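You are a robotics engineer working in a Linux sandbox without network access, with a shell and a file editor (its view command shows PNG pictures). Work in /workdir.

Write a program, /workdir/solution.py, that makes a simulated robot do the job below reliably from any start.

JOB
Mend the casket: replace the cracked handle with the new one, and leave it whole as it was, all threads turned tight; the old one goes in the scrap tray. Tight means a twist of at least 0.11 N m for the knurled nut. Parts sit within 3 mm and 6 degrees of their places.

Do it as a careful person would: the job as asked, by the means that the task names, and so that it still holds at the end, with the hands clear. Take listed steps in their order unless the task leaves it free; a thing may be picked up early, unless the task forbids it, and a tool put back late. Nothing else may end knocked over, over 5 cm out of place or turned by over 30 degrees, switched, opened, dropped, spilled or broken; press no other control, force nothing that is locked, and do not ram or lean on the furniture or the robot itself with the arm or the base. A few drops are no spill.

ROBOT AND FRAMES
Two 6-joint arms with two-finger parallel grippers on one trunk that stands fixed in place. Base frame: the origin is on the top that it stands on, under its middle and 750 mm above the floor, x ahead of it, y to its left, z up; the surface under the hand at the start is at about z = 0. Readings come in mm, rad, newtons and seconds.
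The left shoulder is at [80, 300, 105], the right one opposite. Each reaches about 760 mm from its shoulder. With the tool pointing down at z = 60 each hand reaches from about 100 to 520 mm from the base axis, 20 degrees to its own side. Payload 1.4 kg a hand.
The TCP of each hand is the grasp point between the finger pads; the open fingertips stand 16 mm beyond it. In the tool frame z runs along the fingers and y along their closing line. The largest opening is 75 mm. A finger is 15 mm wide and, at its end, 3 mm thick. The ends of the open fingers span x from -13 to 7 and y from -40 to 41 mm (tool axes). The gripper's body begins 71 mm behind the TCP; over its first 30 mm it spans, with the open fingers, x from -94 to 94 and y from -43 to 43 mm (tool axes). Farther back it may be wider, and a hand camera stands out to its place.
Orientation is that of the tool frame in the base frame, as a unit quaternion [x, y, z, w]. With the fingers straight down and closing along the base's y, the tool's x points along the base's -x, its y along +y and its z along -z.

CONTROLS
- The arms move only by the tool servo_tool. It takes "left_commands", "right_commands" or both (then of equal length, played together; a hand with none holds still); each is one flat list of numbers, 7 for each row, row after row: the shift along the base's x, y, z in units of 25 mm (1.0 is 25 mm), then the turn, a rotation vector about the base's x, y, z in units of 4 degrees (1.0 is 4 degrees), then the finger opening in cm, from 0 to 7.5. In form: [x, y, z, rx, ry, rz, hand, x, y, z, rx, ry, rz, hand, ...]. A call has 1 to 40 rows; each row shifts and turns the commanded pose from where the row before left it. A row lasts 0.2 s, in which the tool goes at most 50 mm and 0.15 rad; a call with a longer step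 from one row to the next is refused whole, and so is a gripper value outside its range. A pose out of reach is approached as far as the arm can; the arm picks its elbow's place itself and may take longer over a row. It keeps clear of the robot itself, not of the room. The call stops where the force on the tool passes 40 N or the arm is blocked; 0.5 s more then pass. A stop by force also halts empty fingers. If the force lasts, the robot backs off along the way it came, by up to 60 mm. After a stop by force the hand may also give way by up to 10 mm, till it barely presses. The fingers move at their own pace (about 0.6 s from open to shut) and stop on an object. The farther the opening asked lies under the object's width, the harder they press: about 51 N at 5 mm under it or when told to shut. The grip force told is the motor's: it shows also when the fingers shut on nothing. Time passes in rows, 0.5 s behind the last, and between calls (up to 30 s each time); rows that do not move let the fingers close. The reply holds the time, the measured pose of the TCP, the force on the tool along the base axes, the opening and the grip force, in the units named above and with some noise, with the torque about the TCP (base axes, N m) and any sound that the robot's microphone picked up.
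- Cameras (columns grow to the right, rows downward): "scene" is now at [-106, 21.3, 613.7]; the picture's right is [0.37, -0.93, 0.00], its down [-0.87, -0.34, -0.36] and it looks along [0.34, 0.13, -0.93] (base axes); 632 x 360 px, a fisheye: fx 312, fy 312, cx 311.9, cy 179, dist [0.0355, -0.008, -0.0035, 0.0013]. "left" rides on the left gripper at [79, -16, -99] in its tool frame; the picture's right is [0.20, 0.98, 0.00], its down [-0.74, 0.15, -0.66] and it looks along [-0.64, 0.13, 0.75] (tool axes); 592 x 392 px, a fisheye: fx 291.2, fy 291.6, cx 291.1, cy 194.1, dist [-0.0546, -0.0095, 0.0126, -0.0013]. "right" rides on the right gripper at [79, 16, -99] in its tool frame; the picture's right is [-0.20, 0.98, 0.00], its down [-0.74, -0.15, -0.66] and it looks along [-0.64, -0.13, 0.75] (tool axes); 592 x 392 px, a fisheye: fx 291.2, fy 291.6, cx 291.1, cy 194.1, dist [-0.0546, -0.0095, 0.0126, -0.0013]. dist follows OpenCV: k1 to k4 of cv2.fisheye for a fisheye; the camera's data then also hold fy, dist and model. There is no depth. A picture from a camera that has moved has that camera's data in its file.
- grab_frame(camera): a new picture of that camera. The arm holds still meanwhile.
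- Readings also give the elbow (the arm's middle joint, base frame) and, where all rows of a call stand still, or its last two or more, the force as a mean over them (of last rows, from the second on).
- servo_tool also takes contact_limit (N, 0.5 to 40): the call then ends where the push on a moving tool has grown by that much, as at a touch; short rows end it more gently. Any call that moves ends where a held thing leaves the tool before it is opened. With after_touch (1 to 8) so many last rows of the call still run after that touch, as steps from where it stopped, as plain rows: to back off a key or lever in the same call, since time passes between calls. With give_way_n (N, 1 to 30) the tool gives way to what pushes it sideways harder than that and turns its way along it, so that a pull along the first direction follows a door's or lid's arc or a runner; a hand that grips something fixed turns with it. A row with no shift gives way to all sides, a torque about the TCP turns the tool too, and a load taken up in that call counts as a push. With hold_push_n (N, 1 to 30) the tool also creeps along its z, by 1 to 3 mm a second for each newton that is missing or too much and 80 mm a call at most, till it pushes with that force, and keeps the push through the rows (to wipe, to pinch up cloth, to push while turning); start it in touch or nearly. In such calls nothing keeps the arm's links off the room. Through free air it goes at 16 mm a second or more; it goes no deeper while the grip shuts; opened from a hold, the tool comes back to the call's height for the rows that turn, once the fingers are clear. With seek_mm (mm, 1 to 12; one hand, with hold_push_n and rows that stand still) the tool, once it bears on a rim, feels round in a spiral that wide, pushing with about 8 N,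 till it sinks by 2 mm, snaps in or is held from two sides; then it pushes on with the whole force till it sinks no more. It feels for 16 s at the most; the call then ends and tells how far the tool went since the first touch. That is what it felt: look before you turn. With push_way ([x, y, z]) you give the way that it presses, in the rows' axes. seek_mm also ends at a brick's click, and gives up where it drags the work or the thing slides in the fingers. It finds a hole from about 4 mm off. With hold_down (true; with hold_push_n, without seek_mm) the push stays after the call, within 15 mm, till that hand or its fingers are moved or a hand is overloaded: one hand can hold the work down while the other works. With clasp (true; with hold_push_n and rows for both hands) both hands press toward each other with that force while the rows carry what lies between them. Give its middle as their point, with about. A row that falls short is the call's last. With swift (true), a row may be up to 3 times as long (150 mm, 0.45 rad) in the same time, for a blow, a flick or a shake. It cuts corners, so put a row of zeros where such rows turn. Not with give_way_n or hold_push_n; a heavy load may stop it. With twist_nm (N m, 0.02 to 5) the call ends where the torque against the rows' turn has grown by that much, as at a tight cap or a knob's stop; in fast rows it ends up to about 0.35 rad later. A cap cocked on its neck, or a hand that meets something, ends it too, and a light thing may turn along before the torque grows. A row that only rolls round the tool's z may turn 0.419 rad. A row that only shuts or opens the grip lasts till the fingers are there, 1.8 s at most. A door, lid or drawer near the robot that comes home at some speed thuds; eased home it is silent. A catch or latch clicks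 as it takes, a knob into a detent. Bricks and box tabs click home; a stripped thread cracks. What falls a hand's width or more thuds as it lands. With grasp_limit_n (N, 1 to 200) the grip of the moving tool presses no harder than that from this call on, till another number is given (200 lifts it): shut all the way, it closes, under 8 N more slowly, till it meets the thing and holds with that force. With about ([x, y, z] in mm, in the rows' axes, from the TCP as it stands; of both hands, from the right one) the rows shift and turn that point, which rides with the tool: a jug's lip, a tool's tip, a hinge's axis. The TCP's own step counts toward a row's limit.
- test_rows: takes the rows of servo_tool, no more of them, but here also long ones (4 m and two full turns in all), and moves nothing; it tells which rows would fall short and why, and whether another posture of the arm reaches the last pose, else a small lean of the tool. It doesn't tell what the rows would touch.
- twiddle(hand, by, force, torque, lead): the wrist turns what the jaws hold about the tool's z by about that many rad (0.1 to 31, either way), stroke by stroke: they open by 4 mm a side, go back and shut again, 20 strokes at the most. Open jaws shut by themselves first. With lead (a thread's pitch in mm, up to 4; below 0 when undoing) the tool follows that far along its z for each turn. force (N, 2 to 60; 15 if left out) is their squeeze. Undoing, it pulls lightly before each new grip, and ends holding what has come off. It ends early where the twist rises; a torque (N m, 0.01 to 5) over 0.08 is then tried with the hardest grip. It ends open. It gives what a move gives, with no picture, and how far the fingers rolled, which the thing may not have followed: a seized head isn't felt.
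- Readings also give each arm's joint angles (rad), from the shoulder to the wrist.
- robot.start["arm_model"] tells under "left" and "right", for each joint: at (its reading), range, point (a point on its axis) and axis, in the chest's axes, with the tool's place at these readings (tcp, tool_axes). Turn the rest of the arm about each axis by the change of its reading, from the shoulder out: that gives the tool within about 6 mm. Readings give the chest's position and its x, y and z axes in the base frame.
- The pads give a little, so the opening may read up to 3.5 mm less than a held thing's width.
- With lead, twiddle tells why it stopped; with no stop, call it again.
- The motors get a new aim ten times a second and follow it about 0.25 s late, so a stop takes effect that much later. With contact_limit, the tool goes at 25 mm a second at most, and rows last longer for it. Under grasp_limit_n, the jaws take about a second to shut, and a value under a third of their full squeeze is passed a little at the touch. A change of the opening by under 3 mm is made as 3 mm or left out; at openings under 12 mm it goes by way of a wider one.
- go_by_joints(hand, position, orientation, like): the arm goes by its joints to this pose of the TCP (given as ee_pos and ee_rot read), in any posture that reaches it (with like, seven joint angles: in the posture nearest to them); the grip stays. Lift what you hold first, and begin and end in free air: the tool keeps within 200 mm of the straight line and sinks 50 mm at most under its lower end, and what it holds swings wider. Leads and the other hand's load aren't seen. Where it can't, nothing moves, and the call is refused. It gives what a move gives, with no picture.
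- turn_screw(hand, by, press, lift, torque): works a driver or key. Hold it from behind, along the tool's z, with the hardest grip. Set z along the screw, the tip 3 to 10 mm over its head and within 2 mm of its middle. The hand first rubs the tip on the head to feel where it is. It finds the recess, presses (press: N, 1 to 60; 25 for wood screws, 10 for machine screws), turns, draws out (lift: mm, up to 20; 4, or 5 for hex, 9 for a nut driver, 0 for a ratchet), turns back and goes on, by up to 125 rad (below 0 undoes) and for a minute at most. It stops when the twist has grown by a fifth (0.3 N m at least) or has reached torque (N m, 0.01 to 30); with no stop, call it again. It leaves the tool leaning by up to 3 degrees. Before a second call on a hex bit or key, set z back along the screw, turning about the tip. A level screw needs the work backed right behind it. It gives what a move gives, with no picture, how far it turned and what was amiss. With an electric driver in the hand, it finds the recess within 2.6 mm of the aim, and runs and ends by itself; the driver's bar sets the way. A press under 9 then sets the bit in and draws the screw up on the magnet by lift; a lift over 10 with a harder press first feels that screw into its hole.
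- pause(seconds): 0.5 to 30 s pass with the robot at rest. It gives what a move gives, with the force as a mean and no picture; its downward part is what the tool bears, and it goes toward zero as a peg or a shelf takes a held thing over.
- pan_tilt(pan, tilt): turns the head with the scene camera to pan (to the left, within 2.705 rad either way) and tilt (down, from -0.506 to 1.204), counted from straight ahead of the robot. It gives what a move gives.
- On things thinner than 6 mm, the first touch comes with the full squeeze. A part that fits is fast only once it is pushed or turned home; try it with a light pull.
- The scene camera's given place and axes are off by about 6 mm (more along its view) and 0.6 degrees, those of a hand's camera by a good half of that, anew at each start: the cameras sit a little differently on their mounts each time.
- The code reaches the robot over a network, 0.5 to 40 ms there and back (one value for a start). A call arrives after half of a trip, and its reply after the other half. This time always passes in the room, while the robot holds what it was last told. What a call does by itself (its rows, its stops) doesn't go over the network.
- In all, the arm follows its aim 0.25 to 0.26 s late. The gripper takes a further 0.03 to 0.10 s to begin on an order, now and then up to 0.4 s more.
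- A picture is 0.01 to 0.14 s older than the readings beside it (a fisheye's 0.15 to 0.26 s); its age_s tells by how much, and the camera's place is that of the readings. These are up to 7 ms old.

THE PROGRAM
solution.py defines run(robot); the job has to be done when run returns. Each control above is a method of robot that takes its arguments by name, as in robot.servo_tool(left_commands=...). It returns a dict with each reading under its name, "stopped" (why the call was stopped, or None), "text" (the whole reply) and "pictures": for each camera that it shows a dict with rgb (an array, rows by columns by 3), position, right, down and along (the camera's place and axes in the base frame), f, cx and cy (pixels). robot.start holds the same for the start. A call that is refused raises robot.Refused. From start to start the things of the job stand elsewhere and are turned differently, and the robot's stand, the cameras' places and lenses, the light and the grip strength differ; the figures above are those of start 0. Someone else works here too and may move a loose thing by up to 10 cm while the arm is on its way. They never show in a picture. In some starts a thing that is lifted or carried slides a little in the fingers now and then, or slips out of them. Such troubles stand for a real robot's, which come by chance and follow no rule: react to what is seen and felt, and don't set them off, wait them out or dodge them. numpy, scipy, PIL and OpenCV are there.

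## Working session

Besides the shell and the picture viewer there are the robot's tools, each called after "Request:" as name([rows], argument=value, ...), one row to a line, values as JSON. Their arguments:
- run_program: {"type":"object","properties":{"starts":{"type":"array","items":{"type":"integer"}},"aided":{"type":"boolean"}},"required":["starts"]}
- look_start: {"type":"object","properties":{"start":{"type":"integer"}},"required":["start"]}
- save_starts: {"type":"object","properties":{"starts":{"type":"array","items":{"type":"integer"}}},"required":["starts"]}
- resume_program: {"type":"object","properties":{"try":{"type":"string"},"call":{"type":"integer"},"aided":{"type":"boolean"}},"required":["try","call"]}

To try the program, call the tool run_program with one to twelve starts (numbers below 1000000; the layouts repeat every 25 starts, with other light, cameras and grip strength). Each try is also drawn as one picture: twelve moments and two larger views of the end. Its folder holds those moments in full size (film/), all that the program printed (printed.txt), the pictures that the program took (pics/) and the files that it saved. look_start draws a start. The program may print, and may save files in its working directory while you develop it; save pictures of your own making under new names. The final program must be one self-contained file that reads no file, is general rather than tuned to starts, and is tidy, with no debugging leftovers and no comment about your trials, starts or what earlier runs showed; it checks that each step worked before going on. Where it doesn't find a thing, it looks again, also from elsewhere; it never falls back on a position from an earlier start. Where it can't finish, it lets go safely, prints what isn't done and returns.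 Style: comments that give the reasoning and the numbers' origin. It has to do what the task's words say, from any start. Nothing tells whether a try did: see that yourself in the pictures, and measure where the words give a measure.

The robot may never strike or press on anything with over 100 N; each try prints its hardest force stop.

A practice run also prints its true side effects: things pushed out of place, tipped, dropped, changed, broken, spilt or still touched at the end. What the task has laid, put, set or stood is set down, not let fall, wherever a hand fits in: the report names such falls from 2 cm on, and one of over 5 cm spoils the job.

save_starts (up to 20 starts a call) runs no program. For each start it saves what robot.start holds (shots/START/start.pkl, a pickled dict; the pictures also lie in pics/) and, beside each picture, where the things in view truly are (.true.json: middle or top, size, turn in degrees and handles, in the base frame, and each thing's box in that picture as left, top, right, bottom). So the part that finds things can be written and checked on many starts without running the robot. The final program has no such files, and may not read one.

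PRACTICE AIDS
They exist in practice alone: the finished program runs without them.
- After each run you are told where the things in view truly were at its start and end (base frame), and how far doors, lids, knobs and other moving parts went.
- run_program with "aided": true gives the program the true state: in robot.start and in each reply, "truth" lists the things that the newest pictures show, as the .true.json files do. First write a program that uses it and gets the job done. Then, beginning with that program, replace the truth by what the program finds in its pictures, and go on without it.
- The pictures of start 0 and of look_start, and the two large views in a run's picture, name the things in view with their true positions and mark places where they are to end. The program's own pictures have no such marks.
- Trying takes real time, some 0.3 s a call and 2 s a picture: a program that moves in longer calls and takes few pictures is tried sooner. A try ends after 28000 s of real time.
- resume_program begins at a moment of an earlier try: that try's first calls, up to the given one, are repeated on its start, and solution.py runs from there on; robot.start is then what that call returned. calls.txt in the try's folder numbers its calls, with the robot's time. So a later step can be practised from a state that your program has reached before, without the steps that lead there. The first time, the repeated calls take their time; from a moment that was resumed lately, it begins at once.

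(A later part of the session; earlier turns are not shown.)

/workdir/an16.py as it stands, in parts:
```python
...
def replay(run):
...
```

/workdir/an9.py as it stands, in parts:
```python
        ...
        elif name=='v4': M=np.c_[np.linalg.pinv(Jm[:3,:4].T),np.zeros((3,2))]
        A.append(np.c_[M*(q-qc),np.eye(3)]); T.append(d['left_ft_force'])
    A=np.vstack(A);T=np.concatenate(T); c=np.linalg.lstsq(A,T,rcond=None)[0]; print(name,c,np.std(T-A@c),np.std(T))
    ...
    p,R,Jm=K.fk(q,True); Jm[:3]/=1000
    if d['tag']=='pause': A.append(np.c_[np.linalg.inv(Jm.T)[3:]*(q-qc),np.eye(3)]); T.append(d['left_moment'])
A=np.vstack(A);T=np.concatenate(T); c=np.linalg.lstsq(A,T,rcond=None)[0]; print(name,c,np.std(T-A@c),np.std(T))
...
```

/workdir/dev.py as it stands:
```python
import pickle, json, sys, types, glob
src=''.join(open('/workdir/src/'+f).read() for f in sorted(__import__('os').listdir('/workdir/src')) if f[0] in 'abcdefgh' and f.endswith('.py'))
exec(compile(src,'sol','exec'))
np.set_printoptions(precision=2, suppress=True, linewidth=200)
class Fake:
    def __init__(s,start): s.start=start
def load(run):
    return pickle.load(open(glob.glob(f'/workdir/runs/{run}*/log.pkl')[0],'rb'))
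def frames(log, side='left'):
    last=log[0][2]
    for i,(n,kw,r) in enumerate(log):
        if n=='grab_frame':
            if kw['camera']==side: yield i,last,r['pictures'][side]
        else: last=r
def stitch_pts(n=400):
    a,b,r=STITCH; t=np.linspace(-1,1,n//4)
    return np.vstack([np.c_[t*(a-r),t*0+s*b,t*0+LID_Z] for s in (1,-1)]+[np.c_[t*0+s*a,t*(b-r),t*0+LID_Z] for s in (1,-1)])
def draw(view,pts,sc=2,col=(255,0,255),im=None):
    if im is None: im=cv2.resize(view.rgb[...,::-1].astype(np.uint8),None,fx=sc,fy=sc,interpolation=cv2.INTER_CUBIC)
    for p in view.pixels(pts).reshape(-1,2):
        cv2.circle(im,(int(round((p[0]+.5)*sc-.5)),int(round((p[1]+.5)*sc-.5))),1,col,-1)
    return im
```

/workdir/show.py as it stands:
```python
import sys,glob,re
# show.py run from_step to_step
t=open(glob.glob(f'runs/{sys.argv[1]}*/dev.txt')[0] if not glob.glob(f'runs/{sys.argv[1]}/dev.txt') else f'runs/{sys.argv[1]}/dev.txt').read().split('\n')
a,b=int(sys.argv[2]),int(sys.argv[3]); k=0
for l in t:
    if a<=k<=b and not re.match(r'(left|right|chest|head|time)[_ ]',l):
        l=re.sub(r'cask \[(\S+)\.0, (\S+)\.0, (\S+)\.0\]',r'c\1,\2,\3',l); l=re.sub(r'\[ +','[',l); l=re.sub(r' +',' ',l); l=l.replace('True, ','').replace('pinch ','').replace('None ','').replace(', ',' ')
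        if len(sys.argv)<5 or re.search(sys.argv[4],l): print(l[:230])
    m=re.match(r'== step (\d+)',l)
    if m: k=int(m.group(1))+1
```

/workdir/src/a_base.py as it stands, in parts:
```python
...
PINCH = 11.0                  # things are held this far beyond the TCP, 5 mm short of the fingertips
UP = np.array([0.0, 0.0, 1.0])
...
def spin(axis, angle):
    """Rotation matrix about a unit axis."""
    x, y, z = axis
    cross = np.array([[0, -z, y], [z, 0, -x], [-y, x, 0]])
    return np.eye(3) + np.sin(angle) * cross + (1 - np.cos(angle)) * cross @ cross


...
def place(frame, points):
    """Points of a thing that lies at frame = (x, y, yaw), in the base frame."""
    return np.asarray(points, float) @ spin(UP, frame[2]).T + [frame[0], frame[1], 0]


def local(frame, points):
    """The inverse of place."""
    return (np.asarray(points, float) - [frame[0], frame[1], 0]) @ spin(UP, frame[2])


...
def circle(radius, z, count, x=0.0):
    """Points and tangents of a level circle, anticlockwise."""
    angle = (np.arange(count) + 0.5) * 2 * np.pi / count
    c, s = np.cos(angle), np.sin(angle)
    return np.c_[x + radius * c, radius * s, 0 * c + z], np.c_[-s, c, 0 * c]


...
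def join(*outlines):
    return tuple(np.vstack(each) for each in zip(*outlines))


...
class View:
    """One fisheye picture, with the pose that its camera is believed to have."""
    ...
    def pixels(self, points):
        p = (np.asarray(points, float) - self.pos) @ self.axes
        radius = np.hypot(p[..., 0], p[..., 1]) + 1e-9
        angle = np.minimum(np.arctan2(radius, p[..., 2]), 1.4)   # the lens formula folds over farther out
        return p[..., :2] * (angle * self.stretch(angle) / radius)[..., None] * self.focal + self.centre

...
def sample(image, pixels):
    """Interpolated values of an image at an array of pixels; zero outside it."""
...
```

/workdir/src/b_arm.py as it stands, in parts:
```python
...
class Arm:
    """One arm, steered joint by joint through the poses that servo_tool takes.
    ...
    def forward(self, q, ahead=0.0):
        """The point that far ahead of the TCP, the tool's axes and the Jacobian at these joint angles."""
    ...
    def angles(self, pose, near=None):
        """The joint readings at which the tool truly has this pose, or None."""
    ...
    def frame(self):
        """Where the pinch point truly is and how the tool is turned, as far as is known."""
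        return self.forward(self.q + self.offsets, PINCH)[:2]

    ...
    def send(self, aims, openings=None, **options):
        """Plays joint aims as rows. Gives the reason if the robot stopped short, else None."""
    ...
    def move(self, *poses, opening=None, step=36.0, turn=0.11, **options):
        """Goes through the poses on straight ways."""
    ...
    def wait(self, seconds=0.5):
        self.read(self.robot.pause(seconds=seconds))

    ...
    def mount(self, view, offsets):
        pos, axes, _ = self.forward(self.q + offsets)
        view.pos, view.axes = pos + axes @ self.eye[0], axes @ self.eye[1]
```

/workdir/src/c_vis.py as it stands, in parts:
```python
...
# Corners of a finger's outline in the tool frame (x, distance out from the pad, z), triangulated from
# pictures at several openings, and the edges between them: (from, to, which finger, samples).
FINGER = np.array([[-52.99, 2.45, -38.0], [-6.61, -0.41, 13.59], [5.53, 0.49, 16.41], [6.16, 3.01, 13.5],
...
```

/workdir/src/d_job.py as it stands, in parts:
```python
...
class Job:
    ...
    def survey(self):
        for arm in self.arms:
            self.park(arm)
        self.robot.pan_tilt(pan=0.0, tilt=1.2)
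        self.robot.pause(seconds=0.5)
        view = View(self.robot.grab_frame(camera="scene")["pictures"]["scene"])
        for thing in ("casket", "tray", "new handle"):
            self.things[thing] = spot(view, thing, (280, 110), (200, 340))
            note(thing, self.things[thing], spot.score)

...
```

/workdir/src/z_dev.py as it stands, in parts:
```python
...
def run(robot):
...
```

```bash
cd /workdir && cat > pic.py <<'EOF'
# pic.py cols scale run:call ...   (call = index in log of the grab_frame; crop with run:call:x0,y0,x1,y1)
import sys,cv2,numpy as np,pickle,glob
cols=int(sys.argv[1]); sc=float(sys.argv[2]); logs={}; ims=[]
for a in sys.argv[3:]:
    f=a.split(':'); run=f[0]
    if run not in logs: logs[run]=pickle.load(open(f'runs/{run}/log.pkl','rb'))
    for c in f[1].split(','):
        i=int(c)
        while logs[run][i][0]!='grab_frame': i+=1
        im=list(logs[run][i][2]['pictures'].values())[0]['rgb'][...,::-1].copy()
        if len(f)>2: x0,y0,x1,y1=map(int,f[2].split(',')); im=im[y0:y1,x0:x1]
        im=cv2.resize(im,None,fx=sc,fy=sc,interpolation=cv2.INTER_CUBIC if sc>1 else cv2.INTER_AREA)
        cv2.putText(im,f'{run[4:]} {i}',(5,18),0,0.55,(0,255,255),1); ims.append(im)
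H=max(i.shape[0] for i in ims); W=max(i.shape[1] for i in ims)
ims=[cv2.copyMakeBorder(i,0,H-i.shape[0],0,W-i.shape[1],0) for i in ims]
while len(ims)%cols: ims.append(ims[0]*0)
cv2.imwrite('pics/m1.png',np.vstack([np.hstack(ims[i:i+cols]) for i in range(0,len(ims),cols)]))
EOF
python3 pic.py 3 0.9 012_start10:191,195,202 012_start30:193,197,204 012_start41:186,190,194; python3 show.py 012_start30 7 7 | grep -v -e File -e '\^' | cut -c1-170
```

```text
234 t386 over (460 105 14 4) [47.5 -42.3 113.7] w 39.0 F [-6. 1.5 -2.4] Mz -0.03 c275,140,42 -97.0 0 new[4 -28 77]84/116 col[49 -40 66]-98/0
 settle [-0.77 2.5 -14.8 ]
242 t394 at collar (470 136 21 4) [47.9 -40.6 84.3] w 39.3 F [-0.6 -1.3 17.3] Mz 0.08 c275,140,42 -97.0 0 new[5 -31 79]90/149 col[51 -41 66]-97/1
245 t397 shut (429 113 15 5) [40.3 -31.5 83.2] w 12.7 F [-1.1 -3.7 17.5] Mz 0.03 c275,140,42 -97.0 0 new[6 -32 79]91/154 col[52 -42 66]-97/0
stopped in row 4 (left hand): the held thing left the tool; the commanded pose is now the measured one
Traceback (most recent call last):
<run_path>.Trouble: the left arm was stopped: stopped in row 4 (left hand): the held thing left the tool; the commanded pose is now the measured one
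real 330.1239721775055 cpu 13.971881249
```

View /workdir/pics/m1.png

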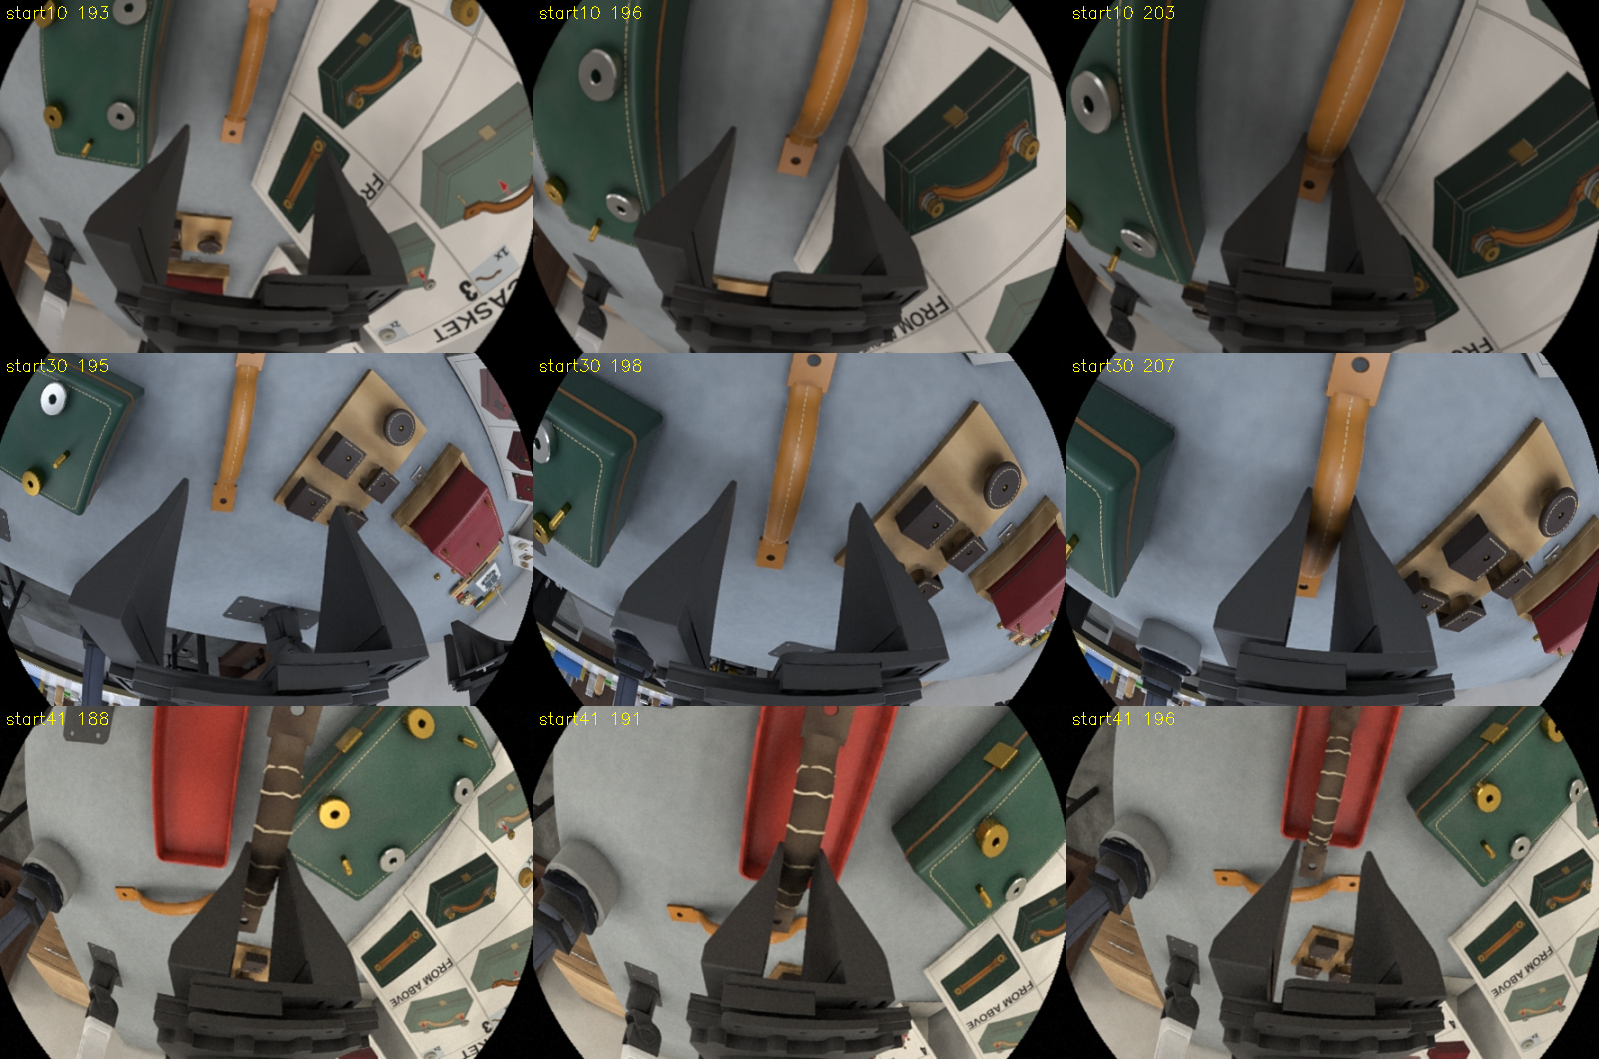

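```bash
cd /workdir && for r in 0 12 41 3; do grep -E "^[0-9]+ t[0-9]+ (aligned|shut|at collar|at nut|over|carried)" runs/012_start$r/dev.txt | awk '{printf "%s:%s%s ", $1,$3,($3=="at"?$4:"")}'; echo; done
```

```text
14:over 17:over 23:atnut 69:over 77:atcollar 80:shut 94:over 97:over 101:atnut 147:over 155:atcollar 158:shut 172:over 243:over 251:atcollar 254:shut 257:carried 265:aligned 276:over 282:atcollar 285:shut 288:carried 296:aligned 307:over 315:atnut 318:shut 321:carried 329:aligned 470:over 473:over 476:over 484:atnut 487:shut 490:carried 498:aligned 
14:over 17:over 21:atnut 67:over 72:atcollar 75:shut 89:over 92:over 97:atnut 149:over 155:atcollar 158:shut 172:over 243:over 251:atcollar 254:shut 257:carried 265:aligned 276:over 284:atcollar 287:shut 290:carried 298:aligned 309:over 317:atnut 320:shut 323:carried 331:aligned 
14:over 17:over 22:atnut 70:over 78:atcollar 81:shut 95:over 98:over 102:atnut 149:over 156:atcollar 159:shut 173:over 243:over 249:atcollar 252:shut 255:carried 263:aligned 274:over 279:atcollar 282:shut 285:carried 291:aligned 302:over 307:atnut 310:shut 313:carried 319:aligned 458:over 466:atnut 469:shut 472:carried 480:aligned 
14:over 17:over 22:atnut 68:over 72:atcollar 75:shut 89:over 92:over 97:atnut 143:over 148:atcollar 151:shut 165:over 235:over 243:atcollar 246:shut 249:carried 254:aligned 265:over 270:atcollar 273:shut 276:carried 284:aligned 295:over 301:atnut 304:shut 307:carried 315:aligned 446:over 451:atnut 454:shut 457:carried 465:aligned 
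```

```bash
cd /workdir && C=235,95,355,215; python3 pic.py 5 3 012_start0:243,251,254,265,296:$C 012_start12:243,254,265,298,331:$C 012_start41:243,263,291,319,22:$C 012_start3:235,254,284,315,465:$C
```

```text
(no output)
```

View /workdir/pics/m1.png

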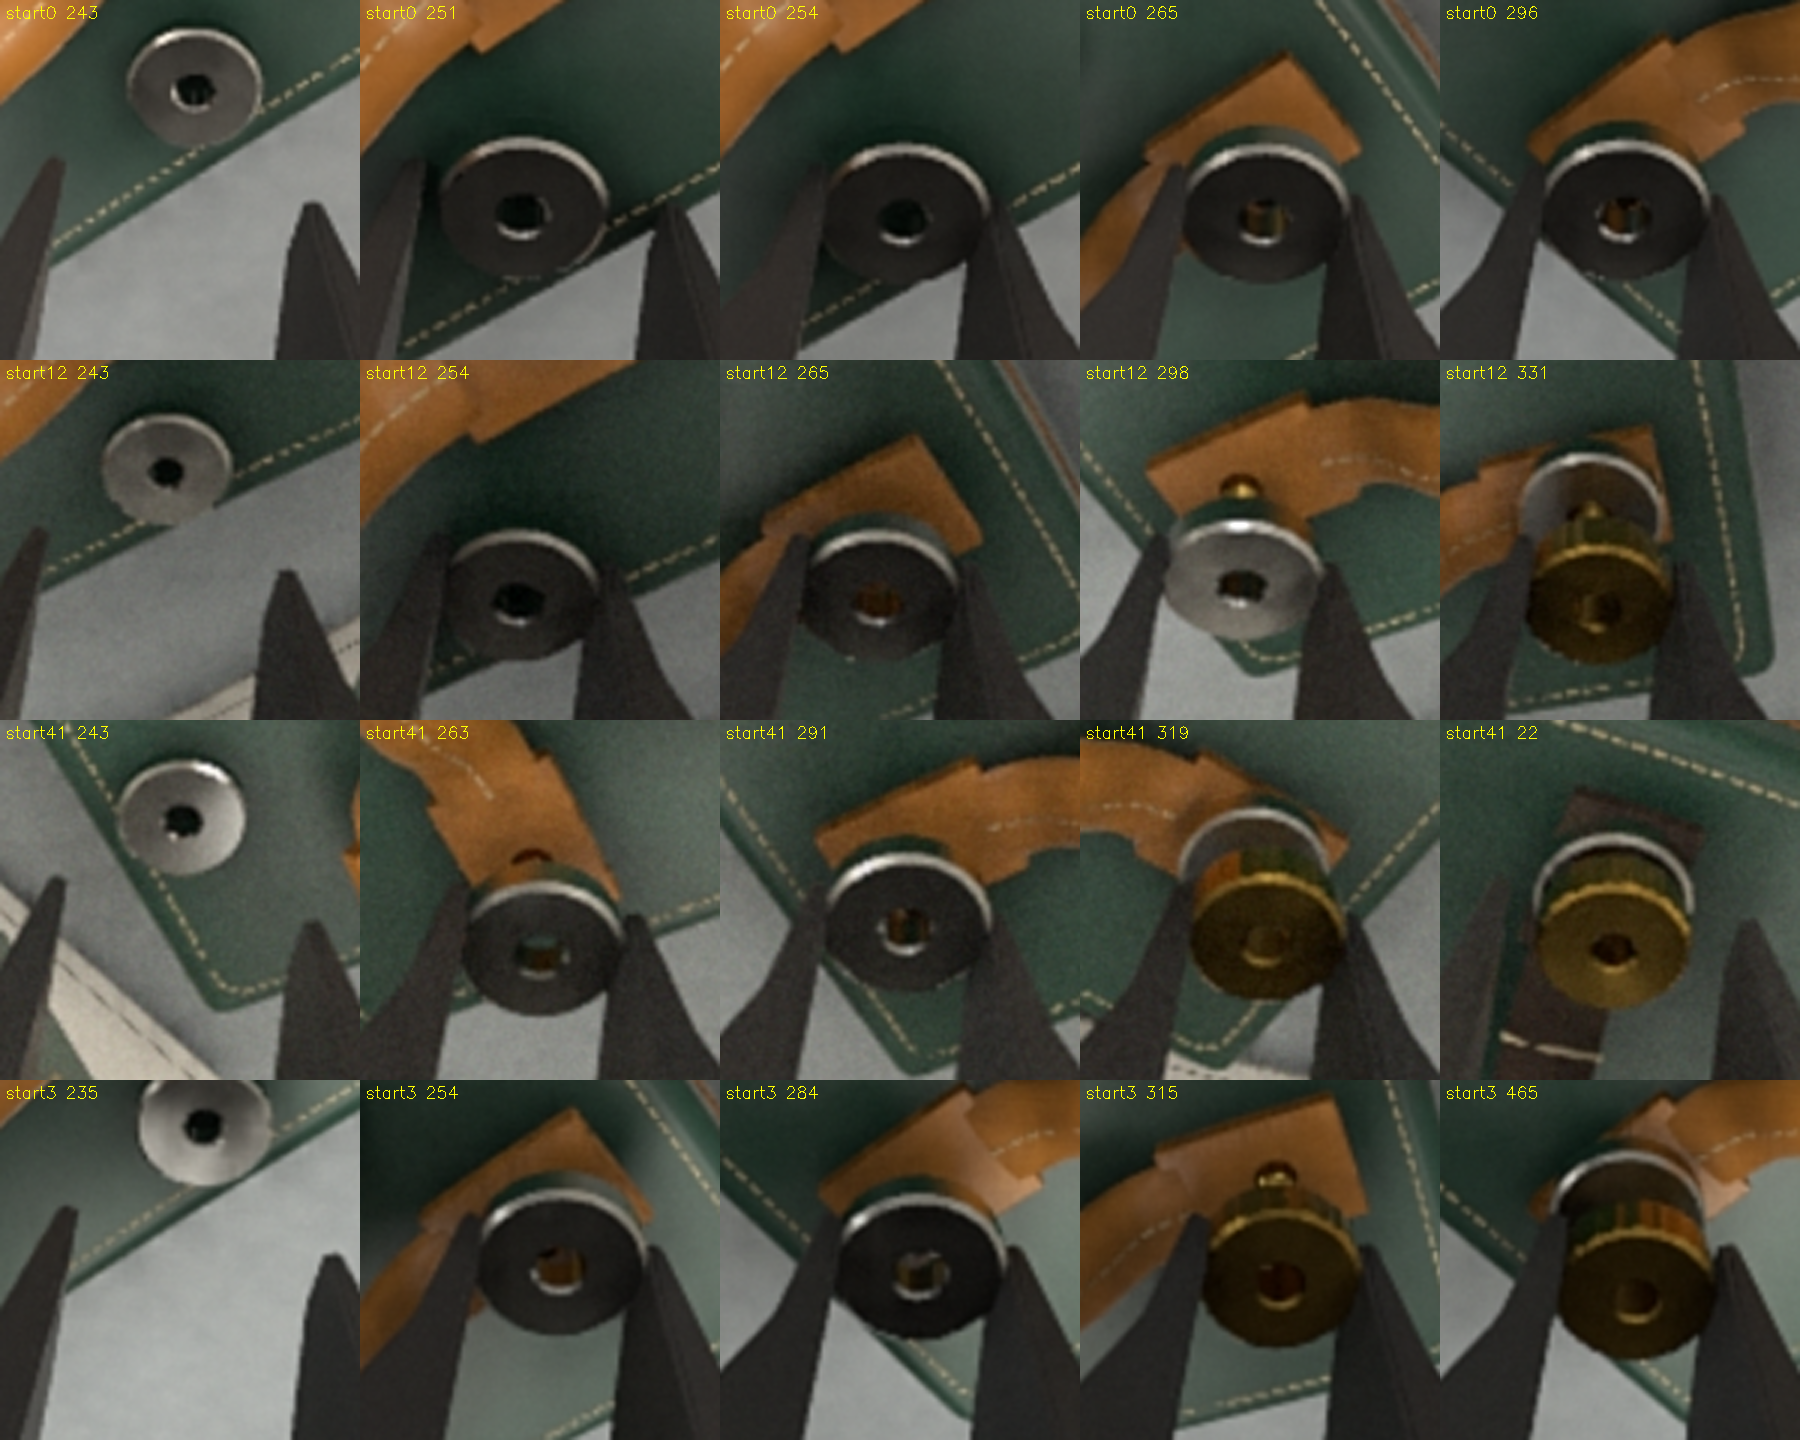

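```bash
cd /workdir && cat src/a_base.py src/b_arm.py > solution.py && cat >> solution.py <<'EOF'
def run(robot):
    a = Arm(robot, 'left')
    a.move([300, 100, 140, -0.7, 0.1, 0]); a.wait()
    for j in (3, 4, 2, 5):
        s = f'J{j+1}'
        q0 = a.q.copy()
        for d, n in ((1, 14), (-1, 22), (1, 22)):
            s += ' |'
            for k in range(n):
                aim = a.aim.copy(); aim[j] += d * (2e-3 if j != 2 else 3e-3)
                a.send([aim]); s += f' {(a.q[j]-q0[j])*1e3:.1f}/{(a.aim[j]-a.q[j])*1e3:.0f}'
        print(s, np.round((a.q - q0) * 1e3))
EOF
```

```text
(no output)
```

Request:
run_program(starts=[7], aided=true)

```text
start 7: the program ran to its end; ended at 170 s after 234 calls; force stops 0; side effects: none; picture: runs/013_start7/film.png
truly, at the start (base frame, mm): green casket middle [332.0, 116.0, 42.0], turned -84.0 degrees; new handle middle [154.0, 261.0, 18.0], turned -100.0 degrees; handle collar middle [325.0, 196.0, 71.0], turned -84.0 degrees; knurled nut middle [325.0, 196.0, 81.0], turned -84.0 degrees; knurled nut middle [342.0, 36.0, 81.0], turned -84.0 degrees; cracked handle middle [333.0, 116.0, 79.0], turned -84.0 degrees; scrap tray top [245.0, 417.0, 4.0], turned -90.0 degrees; red box bag middle [395.0, -330.0, 56.0], turned -90.0 degrees; corner guard middle [352.0, -138.0, 21.0], turned 180.0 degrees; leaflet middle [576.0, 199.0, 133.0], turned -79.0 degrees; corner guard middle [292.0, -138.0, 21.0], turned 180.0 degrees; leather rosette middle [417.0, -105.0, 27.0], turned -90.0 degrees; scrap tray middle [245.0, 417.0, 13.0], turned -90.0 degrees; peg board middle [357.0, -105.0, 15.0], turned -90.0 degrees; leaflet middle [639.0, -330.0, 133.0], turned -90.0 degrees; corner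 guard middle [352.0, -72.0, 21.0], turned 90.0 degrees
truly, at the end (base frame, mm): green casket middle [332.0, 116.0, 42.0], turned -84.0 degrees; new handle middle [154.0, 261.0, 18.0], turned -100.0 degrees; handle collar middle [325.0, 196.0, 71.0], turned -84.0 degrees; knurled nut middle [325.0, 196.0, 81.0], turned -84.0 degrees; knurled nut middle [342.0, 36.0, 81.0], turned -84.0 degrees; cracked handle middle [333.0, 116.0, 79.0], turned -84.0 degrees; scrap tray top [245.0, 417.0, 4.0], turned -90.0 degrees; red box bag middle [395.0, -330.0, 56.0], turned -90.0 degrees; corner guard middle [352.0, -138.0, 21.0], turned 180.0 degrees; corner guard middle [292.0, -138.0, 21.0], turned 180.0 degrees; leather rosette middle [417.0, -105.0, 27.0], turned -90.0 degrees; corner guard middle [292.0, -72.0, 21.0], turned 90.0 degrees; corner guard middle [352.0, -72.0, 21.0], turned 90.0 degrees; peg board middle [357.0, -105.0, 15.0], turned -90.0 degrees; leaflet middle [639.0, -330.0, 133.0], turned -90.0 degrees; leaflet middle [576.0, 199.0, 133.0], turned -79.0 degrees
J4 | -0.0/3 -0.0/5 0.2/7 0.1/9 0.1/11 4.6/9 4.8/10 4.9/12 4.9/14 4.9/16 8.8/14 12.7/13 12.9/14 20.2/9 | 21.5/6 22.0/3 21.5/2 21.3/-0 20.4/-1 20.3/-3 20.3/-5 19.6/-6 19.6/-8 19.8/-11 19.8/-13 18.3/-13 16.1/-13 16.6/-15 14.7/-15 13.4/-16 13.2/-18 8.0/-15 7.2/-16 7.1/-18 4.7/-17 3.2/-18 | 3.0/-16 3.6/-14 2.7/-11 0.6/-7 0.6/-5 0.8/-4 0.6/-1 0.6/1 1.4/2 1.2/4 1.6/6 1.7/8 1.6/10 1.6/12 1.9/13 2.0/15 1.9/17 2.0/19 3.6/20 13.6/12 13.6/14 16.7/13 [ 0.  0. -1. 17.  4.  3.]
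J5 | 0.0/9 0.0/11 -0.5/14 -0.5/16 3.3/14 4.6/15 4.6/17 4.6/19 4.5/21 17.3/10 18.4/11 18.4/13 18.1/15 18.1/17 | 19.0/14 19.0/12 18.9/10 18.9/8 18.0/7 17.2/6 17.2/4 17.3/2 17.2/-0 17.1/-2 15.4/-2 15.5/-4 15.5/-6 15.5/-8 15.6/-10 15.5/-12 11.9/-11 11.9/-13 12.1/-15 3.3/-8 3.3/-10 2.9/-12 | 1.8/-9 1.8/-7 1.9/-5 2.3/-3 3.3/-2 4.1/-1 4.5/1 4.3/3 4.3/5 5.5/6 5.2/8 5.2/10 6.5/11 6.7/12 6.4/15 6.4/17 6.4/19 15.0/12 15.0/14 15.0/16 15.2/18 22.5/13 [ 0. -0. -1.  8. 22.  1.]
J3 | 0.3/-1 0.3/2 0.0/5 0.3/8 11.1/0 14.7/-0 21.0/-4 21.2/-1 27.6/-4 27.9/-2 28.6/1 29.5/3 29.8/6 29.8/9 | 29.9/5 30.1/2 29.6/-0 29.8/-3 29.8/-6 29.7/-9 29.6/-12 29.9/-16 28.3/-17 28.4/-20 23.1/-18 16.2/-14 12.0/-13 7.0/-11 6.6/-13 5.6/-15 5.6/-18 4.4/-20 2.0/-21 -5.2/-16 -6.5/-18 -6.9/-21 | -6.9/-18 -7.1/-15 -6.7/-12 -6.9/-9 -7.0/-6 -6.9/-3 -7.2/1 -6.8/3 -6.8/6 -6.5/9 0.2/5 2.2/6 2.4/9 6.6/8 9.7/8 9.9/10 13.1/10 18.5/8 25.4/4 30.4/2 35.0/0 35.6/3 [-0. -0. 36.  3.  4. -0.]
J6 | 0.0/5 1.5/5 1.5/7 1.6/9 2.0/11 2.0/13 8.7/8 11.7/7 11.7/9 14.2/9 14.2/11 19.1/8 21.0/8 20.9/10 | 21.0/8 21.0/6 21.0/4 20.4/3 20.8/0 19.7/-1 19.6/-3 19.3/-4 19.3/-6 19.3/-8 19.3/-10 18.5/-12 11.3/-6 9.0/-6 6.9/-6 6.8/-8 6.8/-10 2.3/-7 -1.7/-5 -2.5/-7 -1.7/-9 -2.3/-11 | -2.3/-9 -2.3/-7 -2.7/-4 -2.3/-3 -2.2/-1 -2.3/1 -2.3/3 -1.9/5 -1.3/6 -1.3/8 -1.2/10 -1.2/12 0.1/13 6.8/8 6.9/10 6.9/12 6.8/14 6.8/16 14.2/11 14.1/13 15.6/13 15.6/15 [ 1.  0.  3.  1.  1. 16.]
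```

```bash
cd /workdir && cat > an17.py <<'EOF'
from an16 import *
np.set_printoptions(precision=2,suppress=True,linewidth=220)
for run in ['012_start0','012_start12','012_start41','012_start3']:
    a,out=replay(run); log=load(run); X=[];Y=[]
    for o in out:
        if o['stopped']: break
        if o['swift']: continue
        r=log[o['i']][2]; _,_,J=a.forward(o['q'])
        w=np.r_[np.array(r['left_ft_force'])/1000,r['left_moment']]
        X.append(o['aims'][-1]-o['q']); Y.append(-J.T@w)
    X=np.array(X);Y=np.array(Y)
    res=[np.polyfit(X[:,j],Y[:,j],1) for j in range(6)]
    print(run,len(X),'K',np.array([r[0] for r in res]),'zero lag mrad',np.array([-r[1]/r[0]*1e3 for r in res]),'rms',np.array([np.std(Y[:,j]-np.polyval(res[j],X[:,j])) for j in range(6)]))
K=np.array([80,80,80,10,10,10.])
for pose in ([200,200,90,-.6,0,0],[357,-60,90,-.9,.4,0],[300,100,90,-.7,0,0]):
    q=a.angles(np.array(pose,float)); J=a.forward(q,PINCH)[2]; J[:3]/=1000
    R=spin(UP,pose[3]); C=(J/K)@J.T
    print(pose,'\n',R.T@C[:3,:3]@R*1000, 'band mm', np.abs(R.T@J[:3])*1000*Arm.BAND)
EOF
python3 an17.py
```

```text
012_start0 280 K [22.12 11.7  65.17  3.83  9.75  1.92] zero lag mrad [-10.46   5.59 -13.64  33.72  -1.04 -13.27] rms [0.21 0.7  0.63 0.72 0.18 0.09]
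012_start12 184 K [ 34.1   -3.19  69.   -30.74   6.04   1.89] zero lag mrad [ 0.53 -8.74 -1.91  0.78  2.26 -8.25] rms [0.23 0.81 0.94 0.95 0.16 0.11]
012_start41 278 K [ 29.91   2.56  63.5  -17.84   5.62   0.4 ] zero lag mrad [ -3.66 -33.4   -5.76 -13.08  -1.63 -16.97] rms [0.22 0.79 0.88 0.9  0.16 0.1 ]
012_start3 89 K [29.45 46.76 60.28 -5.15  7.95  3.04] zero lag mrad [  0.49 -13.72   4.19   4.36  -3.64   0.46] rms [0.27 1.04 0.82 0.73 0.17 0.13]
[200, 200, 90, -0.6, 0, 0] 
 [[ 7.25 -0.05 -0.37]
 [-0.05  3.71 -0.01]
 [-0.37 -0.01  1.02]] band mm [[0.03 0.21 4.37 1.76 0.02 0.  ]
 [1.55 0.   0.07 0.03 1.6  0.57]
 [0.   2.13 3.32 0.31 0.01 0.  ]]
[357, -60, 90, -0.9, 0.4, 0] 
 [[6.91 0.03 2.44]
 [0.03 6.06 0.04]
 [2.44 0.04 4.02]] band mm [[0.08 0.21 3.85 1.74 0.03 0.  ]
 [4.2  0.   0.08 0.04 1.6  0.57]
 [0.   6.25 4.95 0.4  0.01 0.  ]]
[300, 100, 90, -0.7, 0, 0] 
 [[ 7.2   0.01 -0.36]
 [ 0.01  4.56  0.  ]
 [-0.36  0.    1.8 ]] band mm [[0.02 0.21 4.24 1.76 0.01 0.  ]
 [2.81 0.   0.02 0.01 1.6  0.57]
 [0.   4.09 3.33 0.31 0.   0.  ]]
```

```bash
cd /workdir && cat > an17.py <<'EOF'
from an16 import *
np.set_printoptions(precision=2,suppress=True,linewidth=220)
for run in ['012_start0','012_start12','012_start41']:
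    a,out=replay(run); log=load(run); X=[];Y=[];Z=[]
    for o in out:
        if o['stopped']: break
        if o['swift']: continue
        r=log[o['i']][2]; _,_,J=a.forward(o['q'])
        X.append(o['aims'][-1]-o['q']); Y.append(-J[:3].T@np.array(r['left_ft_force'])/1000); Z.append(-J[3:].T@np.array(r['left_moment']))
    X=np.array(X)*1e3;Y=np.array(Y);Z=np.array(Z)
    for j in range(6):
        A=np.c_[Y[:,j],Z[:,j],np.ones(len(X))]; c=np.linalg.lstsq(A,X[:,j],rcond=None)[0]
        print(run,j+1,'mrad per Nm (F, M), const',c,'rms',np.std(X[:,j]-A@c).round(1),'of',np.std(X[:,j]).round(1))
EOF
python3 an17.py
```

```text
012_start0 1 mrad per Nm (F, M), const [ 17.01   9.88 -10.06] rms 5.7 of 7.3
012_start0 2 mrad per Nm (F, M), const [ 5.31 16.5  15.29] rms 15.1 of 15.6
012_start0 3 mrad per Nm (F, M), const [ 12.3  -16.36 -13.5 ] rms 8.5 of 19.2
012_start0 4 mrad per Nm (F, M), const [ 1.9  42.96 -1.47] rms 15.3 of 15.5
012_start0 5 mrad per Nm (F, M), const [ 31.71 107.85  -2.55] rms 9.7 of 12.7
012_start0 6 mrad per Nm (F, M), const [ -7.03 202.58 -11.35] rms 8.4 of 14.0
012_start12 1 mrad per Nm (F, M), const [14.48 17.97  0.99] rms 4.6 of 6.5
012_start12 2 mrad per Nm (F, M), const [ 0.12 54.   -4.35] rms 15.9 of 16.1
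012_start12 3 mrad per Nm (F, M), const [  8.46 -23.79  -2.14] rms 10.6 of 17.4
012_start12 4 mrad per Nm (F, M), const [ -1.65 160.58   2.01] rms 9.9 of 13.5
012_start12 5 mrad per Nm (F, M), const [ 19.52 154.1   -0.85] rms 7.1 of 11.3
012_start12 6 mrad per Nm (F, M), const [-10.91 186.68  -2.46] rms 6.5 of 11.7
012_start41 1 mrad per Nm (F, M), const [17.12 31.84 -3.8 ] rms 5.4 of 7.9
012_start41 2 mrad per Nm (F, M), const [1.35 4.85 9.74] rms 17.1 of 17.2
012_start41 3 mrad per Nm (F, M), const [  9.26 -35.08  -6.56] rms 10.9 of 19.0
012_start41 4 mrad per Nm (F, M), const [ -0.68 167.71  -4.53] rms 9.3 of 14.5
012_start41 5 mrad per Nm (F, M), const [ 12.44 127.11  -3.13] rms 6.5 of 8.6
012_start41 6 mrad per Nm (F, M), const [ -9.65 202.88  -3.52] rms 6.7 of 12.3
```

```bash
cd /workdir && cat src/a_base.py src/b_arm.py > solution.py && cat >> solution.py <<'EOF'
def run(robot):
    a = Arm(robot, 'left')
    a.move([300, 100, 140, -0.7, 0.1, 0]); a.wait()
    a.send([a.q.copy()] * 2)
    out = []
    for j in (3, 4):
        base = a.q.copy()
        for name, prof in (('back1', [-30, -30, 10, 10]), ('ramp', [-35, -35, -10, 0, 6, 10, 10]), ('pulse', [-30, 10, 0]), ('dither', [35, -30, 26, -22, 19, -16, 13, -10, 0])):
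            res = []
            for t in (0, 0, 0, 2, 4, 6, 3, 0, -2, -4, -1, 1):
                aims = np.repeat([base], len(prof), 0); aims[:, j] += (np.array(prof) + t) * 1e-3
                a.send(aims); res.append((a.q[j] - base[j]) * 1e3 - t)
            a.wait()
            out.append(f'J{j+1} {name} ' + ' '.join(f'{v:.1f}' for v in res) + f' sd {np.std(res):.1f} later {(a.q[j]-base[j])*1e3-t:.1f} others {np.round((a.q-base)*1e3)}')
    q0 = a.q.copy(); a.send([q0] * 2); p0 = a.frame()[0]
    for d in (15, 20, 25, 30, 35, 40, 45, 0, -15, -25, 10, 30):
        aim = q0.copy(); aim[1] += d * 1e-3; a.send([aim]); out.append(f'{d}: {np.round(a.frame()[0] - p0, 1)}')
    print('\n'.join(out[:8]), ' '.join(out[8:]))
EOF
```

```text
(no output)
```

Request:
run_program(starts=[7,12])

```text
start 7: the program ran to its end; ended at 182 s after 120 calls; force stops 0; side effects: none; picture: runs/014_start7/film.png
truly, at the start (base frame, mm): green casket middle [332.0, 116.0, 42.0], turned -84.0 degrees; new handle middle [154.0, 261.0, 18.0], turned -100.0 degrees; handle collar middle [325.0, 196.0, 71.0], turned -84.0 degrees; knurled nut middle [325.0, 196.0, 81.0], turned -84.0 degrees; knurled nut middle [342.0, 36.0, 81.0], turned -84.0 degrees; cracked handle middle [333.0, 116.0, 79.0], turned -84.0 degrees; scrap tray top [245.0, 417.0, 4.0], turned -90.0 degrees; red box bag middle [395.0, -330.0, 56.0], turned -90.0 degrees; corner guard middle [352.0, -138.0, 21.0], turned 180.0 degrees; leaflet middle [576.0, 199.0, 133.0], turned -79.0 degrees; corner guard middle [292.0, -138.0, 21.0], turned 180.0 degrees; leather rosette middle [417.0, -105.0, 27.0], turned -90.0 degrees; scrap tray middle [245.0, 417.0, 13.0], turned -90.0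 degrees; peg board middle [357.0, -105.0, 15.0], turned -90.0 degrees; leaflet middle [639.0, -330.0, 133.0], turned -90.0 degrees; corner guard middle [352.0, -72.0, 21.0], turned 90.0 degrees
truly, at the end (base frame, mm): green casket middle [332.0, 116.0, 42.0], turned -84.0 degrees; new handle middle [154.0, 261.0, 18.0], turned -100.0 degrees; handle collar middle [325.0, 196.0, 71.0], turned -84.0 degrees; knurled nut middle [325.0, 196.0, 81.0], turned -84.0 degrees; knurled nut middle [342.0, 36.0, 81.0], turned -84.0 degrees; cracked handle middle [333.0, 116.0, 79.0], turned -84.0 degrees; scrap tray top [245.0, 417.0, 4.0], turned -90.0 degrees; red box bag middle [395.0, -330.0, 56.0], turned -90.0 degrees; corner guard middle [352.0, -138.0, 21.0], turned 180.0 degrees; corner guard middle [292.0, -72.0, 21.0], turned 90.0 degrees; corner guard middle [292.0, -138.0, 21.0], turned 180.0 degrees; leather rosette middle [417.0, -105.0, 27.0], turned -90.0 degrees; corner guard middle [352.0, -72.0, 21.0], turned 90.0 degrees; peg board middle [357.0, -105.0, 15.0], turned -90.0 degrees; leaflet middle [639.0, -330.0, 133.0], turned -90.0 degrees; leaflet middle [576.0, 199.0, 133.0], turned -79.0 degrees
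J4 back1 -2.0 -8.0 -5.6 -6.6 -7.6 -4.8 0.3 0.8 4.5 4.8 1.9 -3.2 sd 4.4 later -2.2 others [-2. -0. -1. -1. -1. -0.]
J4 ramp -2.6 -4.3 0.6 -3.0 -4.9 -2.7 1.0 -10.7 -2.4 -6.0 -5.2 3.8 sd 3.6 later 4.8 others [ 1.  0. -2.  6.  0.  0.]
J4 pulse 1.2 -2.3 -4.3 -4.6 -1.9 -1.1 2.0 1.4 2.3 3.7 -1.1 -3.2 sd 2.6 later -3.3 others [-2.  1. -3. -2. -0.  0.]
J4 dither 4.4 4.7 7.8 5.9 5.7 5.5 4.7 6.8 4.7 4.4 3.9 4.2 sd 1.1 later 4.2 others [-2.  2. -5.  5.  0.  0.]
J5 back1 -5.8 -3.4 -3.8 -2.8 -4.9 -5.1 -5.1 -5.9 -4.5 -6.7 -6.7 -3.2 sd 1.3 later -3.1 others [-3. -0. -0. -0. -2. -1.]
J5 ramp -3.9 -3.9 -6.3 -4.0 -2.9 -5.1 -7.0 -6.1 -4.2 -5.5 -2.9 -4.9 sd 1.3 later -3.1 others [-4. -1.  1. -1. -2. -2.]
J5 pulse -4.0 -4.0 -4.1 -6.1 -8.0 -8.6 -7.0 -4.1 -4.3 -2.3 -5.3 -7.0 sd 1.8 later -7.1 others [-2. -1.  1. -1. -6. -2.]
J5 dither 1.3 3.2 3.5 2.4 2.5 4.2 3.8 4.6 4.5 4.8 3.7 3.8 sd 1.0 later 3.8 others [-0. -1.  2. -1.  5. -2.] 15: [-0.3 -0.6 -0.1] 20: [-0.4 -0.5 -0.3] 25: [-0.1 -0.7 -1.5] 30: [-0.3 -0.7 -3.6] 35: [-0.2 -1.2 -5.2] 40: [ 0.1 -0.9 -6.1] 45: [ 0.  -1.1 -6.5] 0: [ 0.5 -0.7 -5.8] -15: [-0.3 -0.9 -1.9] -25: [-0.7 -0.6  2. ] 10: [-0.3  0.1  1.6] 30: [-0.1 -0.5 -2.1]

start 12: the program ran to its end; ended at 185 s after 120 calls; force stops 0; side effects: none; picture: runs/014_start12/film.png
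truly, at the start (base frame, mm): green casket middle [330.0, 68.0, 42.0], turned -93.0 degrees; new handle middle [171.0, 141.0, 18.0], turned -125.0 degrees; handle collar middle [337.0, 148.0, 71.0], turned -93.0 degrees; knurled nut middle [337.0, 148.0, 81.0], turned -93.0 degrees; knurled nut middle [327.0, -12.0, 81.0], turned -93.0 degrees; cracked handle middle [332.0, 68.0, 79.0], turned -93.0 degrees; scrap tray top [245.0, 317.0, 4.0], turned -90.0 degrees; corner guard middle [352.0, -238.0, 21.0], turned 180.0 degrees; leather rosette middle [417.0, -205.0, 27.0], turned -90.0 degrees; peg board middle [357.0, -205.0, 15.0], turned -90.0 degrees; red box bag middle [395.0, -430.0, 56.0], turned -90.0 degrees; corner guard middle [292.0, -238.0, 21.0], turned 180.0 degrees; corner guard middle [352.0, -172.0, 21.0], turned 90.0 degrees; scrap tray middle [245.0, 317.0, 13.0], turned -90.0 degrees; corner guard middle [292.0, -172.0, 21.0], turned 90.0 degrees; beeswax stick middle [370.0, 470.0, 28.0], turned -82.0 degrees
truly, at the end (base frame, mm): green casket middle [330.0, 68.0, 42.0], turned -93.0 degrees; new handle middle [171.0, 141.0, 18.0], turned -125.0 degrees; handle collar middle [337.0, 148.0, 71.0], turned -93.0 degrees; knurled nut middle [337.0, 148.0, 81.0], turned -93.0 degrees; knurled nut middle [327.0, -12.0, 81.0], turned -93.0 degrees; cracked handle middle [332.0, 68.0, 79.0], turned -93.0 degrees; scrap tray top [245.0, 317.0, 4.0], turned -90.0 degrees; corner guard middle [352.0, -238.0, 21.0], turned 180.0 degrees; leather rosette middle [417.0, -205.0, 27.0], turned -90.0 degrees; peg board middle [357.0, -205.0, 15.0], turned -90.0 degrees; red box bag middle [395.0, -430.0, 56.0], turned -90.0 degrees; corner guard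 middle [292.0, -238.0, 21.0], turned 180.0 degrees; corner guard middle [352.0, -172.0, 21.0], turned 90.0 degrees; corner guard middle [292.0, -172.0, 21.0], turned 90.0 degrees; scrap tray middle [245.0, 317.0, 13.0], turned -90.0 degrees; leaflet middle [639.0, -430.0, 133.0], turned -90.0 degrees
J4 back1 -2.0 1.5 -3.5 -1.6 -2.5 -3.2 -1.2 -5.9 -3.4 -1.5 -4.1 1.4 sd 2.0 later 2.7 others [-3.  0. -0.  4. -2. -1.]
J4 ramp -5.3 -7.1 -3.5 -7.3 -5.6 -4.7 -8.7 -5.6 -3.8 -2.0 -4.6 -4.8 sd 1.7 later -4.6 others [-3. -1.  2. -4. -2. -1.]
J4 pulse -3.6 -3.6 -3.8 -5.7 -7.7 -8.2 -5.4 -2.3 -0.4 0.0 -3.0 -5.0 sd 2.4 later -4.9 others [ 1. -1.  1. -4. -0.  0.]
J4 dither 1.4 3.6 5.1 2.9 4.2 4.7 5.5 4.4 4.2 3.3 2.8 1.1 sd 1.3 later 1.1 others [-1. -2.  4.  2. -2.  0.]
J5 back1 -5.6 -3.9 -5.7 -5.6 -6.1 -8.2 -6.7 -5.6 -6.0 -5.5 -4.9 -5.0 sd 1.0 later -3.1 others [ 2. -2.  5. -1. -2. -0.]
J5 ramp -6.2 -7.1 -2.4 -7.0 -1.5 -6.3 -7.1 -6.0 -7.2 0.1 -4.3 -6.1 sd 2.4 later -4.9 others [-1. -3.  6. -1. -4. -1.]
J5 pulse -4.0 -3.9 -4.5 -6.1 -7.3 -8.7 -5.5 -2.7 -1.3 -0.6 -3.2 -5.0 sd 2.2 later -5.0 others [ 2. -4.  7. -0. -4.  0.]
J5 dither 0.9 1.6 1.8 1.7 2.4 2.4 3.5 3.3 4.6 5.4 3.6 1.5 sd 1.3 later 1.8 others [ 1. -3.  5.  1.  3.  0.] 15: [ 0.4  0.5 -0.3] 20: [ 0.2  0.4 -0.4] 25: [ 0.5  0.2 -0.9] 30: [ 0.5  0.3 -3.6] 35: [ 0.3  0.1 -3.7] 40: [ 0.5  0.3 -5.5] 45: [ 0.4  0.  -6. ] 0: [ 0.5  0.3 -5.4] -15: [ 0.1  0.4 -0.7] -25: [-0.4  0.6  3.4] 10: [-0.2  0.7  2.9] 30: [ 0.6  0.7 -3.2]
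```

```bash
cd /workdir && cat >> dev.py <<'EOF'
def metas(run):
    """yields index, meta, mounted view, arm"""
    log=load(run+'/') if False else pickle.load(open(f'/workdir/runs/{run}/log.pkl','rb'))
    arms={s:Arm(Fake(log[0][2]),s) for s in ('left','right')}
    for i,(n,kw,r) in enumerate(log):
        if n=='grab_frame' and 'meta' in r:
            m=r['meta']; a=arms[m['side']]; a.q,a.offsets,a.eye,a.width=m['q'],m['offsets'],m['eye'],m['width']
            yield i,m,(lambda r=r,a=a,m=m: a.view(r['pictures'][m['side']]) if hasattr(a,'view') else _v(r,a,m)),a
def _v(r,a,m):
    v=View(r['pictures'][m['side']]); a.mount(v,a.offsets); return v
EOF
cat > an18.py <<'EOF'
from dev import *
acc={}
for run in ['012_start0','012_start3','012_start12','012_start41','012_start30','012_start10','012_start20']:
    for i,m,getv,a in metas(run):
        if i>160: break
        if m['tag'] in('at nut','at collar'):
            kind=m['tag'][3:]; v=getv(); p=local(m['casket'],a.frame()[0]); c=place(m['casket'],[80*np.sign(p[0]),0,88 if kind=='nut' else 75])
            t=v.pos-c; yaw=np.arctan2(t[1],t[0])
            g=np.mgrid[-20:20:0.1,-20:20:0.1].transpose(1,2,0)
            P=place((c[0],c[1],yaw),np.dstack([g,np.full(g.shape[:2],c[2])]))
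            acc.setdefault(kind,[]).append(sample(v.rgb,v.pixels(P)))
ims=[]
for k,l in acc.items():
    m=np.mean(l,0); L=m.mean(2)
    print(k,len(l)); 
    for name,prof in (('near',L[200:,195:206].mean(1)),('far',L[200::-1,195:206].mean(1)),('side+',L[195:206,200:].mean(0)),('side-',L[195:206,200::-1].mean(0))):
        print(name,' '.join(f'{x:.0f}' for x in prof[20:170:5]))
    row=[m]+l[:3]
    for im in row:
        im=np.clip(im*1.5,0,255).astype(np.uint8)[...,::-1].copy(); cv2.circle(im,(200,200),125 if k=='nut' else 135,(255,0,255),1); cv2.circle(im,(200,200),35,(255,0,255),1); ims.append(im)
print('r   ',' '.join(f'{x:.1f}' for x in np.arange(2,17,.5)))
cv2.imwrite('pics/m1.png',np.vstack([np.hstack(ims[:4]),np.hstack(ims[4:])]))
EOF
python3 an18.py
```

```text
nut 14
near 25 25 25 27 32 38 41 41 40 41 41 42 42 43 43 43 43 42 45 64 86 91 71 46 33 31 32 33 33 34
far 36 65 86 82 55 38 34 35 35 35 35 35 35 35 35 36 36 39 44 52 56 57 56 55 55 55 55 56 59 63
side+ 9 10 15 26 33 35 36 36 35 35 35 35 35 35 35 35 35 35 37 40 41 40 38 39 39 39 39 39 40 40
side- 13 12 22 40 45 39 36 36 36 35 35 35 35 35 34 34 34 34 33 31 32 45 51 50 49 47 46 45 41 37
collar 14
near 107 103 98 90 71 50 36 32 32 32 32 32 32 32 31 30 29 28 28 37 65 107 134 131 101 62 37 30 29 29
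far 120 114 102 89 80 70 53 37 29 27 27 27 27 30 34 38 41 43 45 45 46 44 42 41 41 42 42 42 42 42
side+ 48 31 17 13 21 32 34 34 35 35 36 36 36 36 36 36 36 36 36 37 39 40 34 24 20 20 21 21 22 23
side- 90 67 36 16 19 29 35 34 34 34 35 35 35 35 35 35 35 35 35 36 35 31 26 23 22 22 23 25 25 26
r    2.0 2.5 3.0 3.5 4.0 4.5 5.0 5.5 6.0 6.5 7.0 7.5 8.0 8.5 9.0 9.5 10.0 10.5 11.0 11.5 12.0 12.5 13.0 13.5 14.0 14.5 15.0 15.5 16.0 16.5
```

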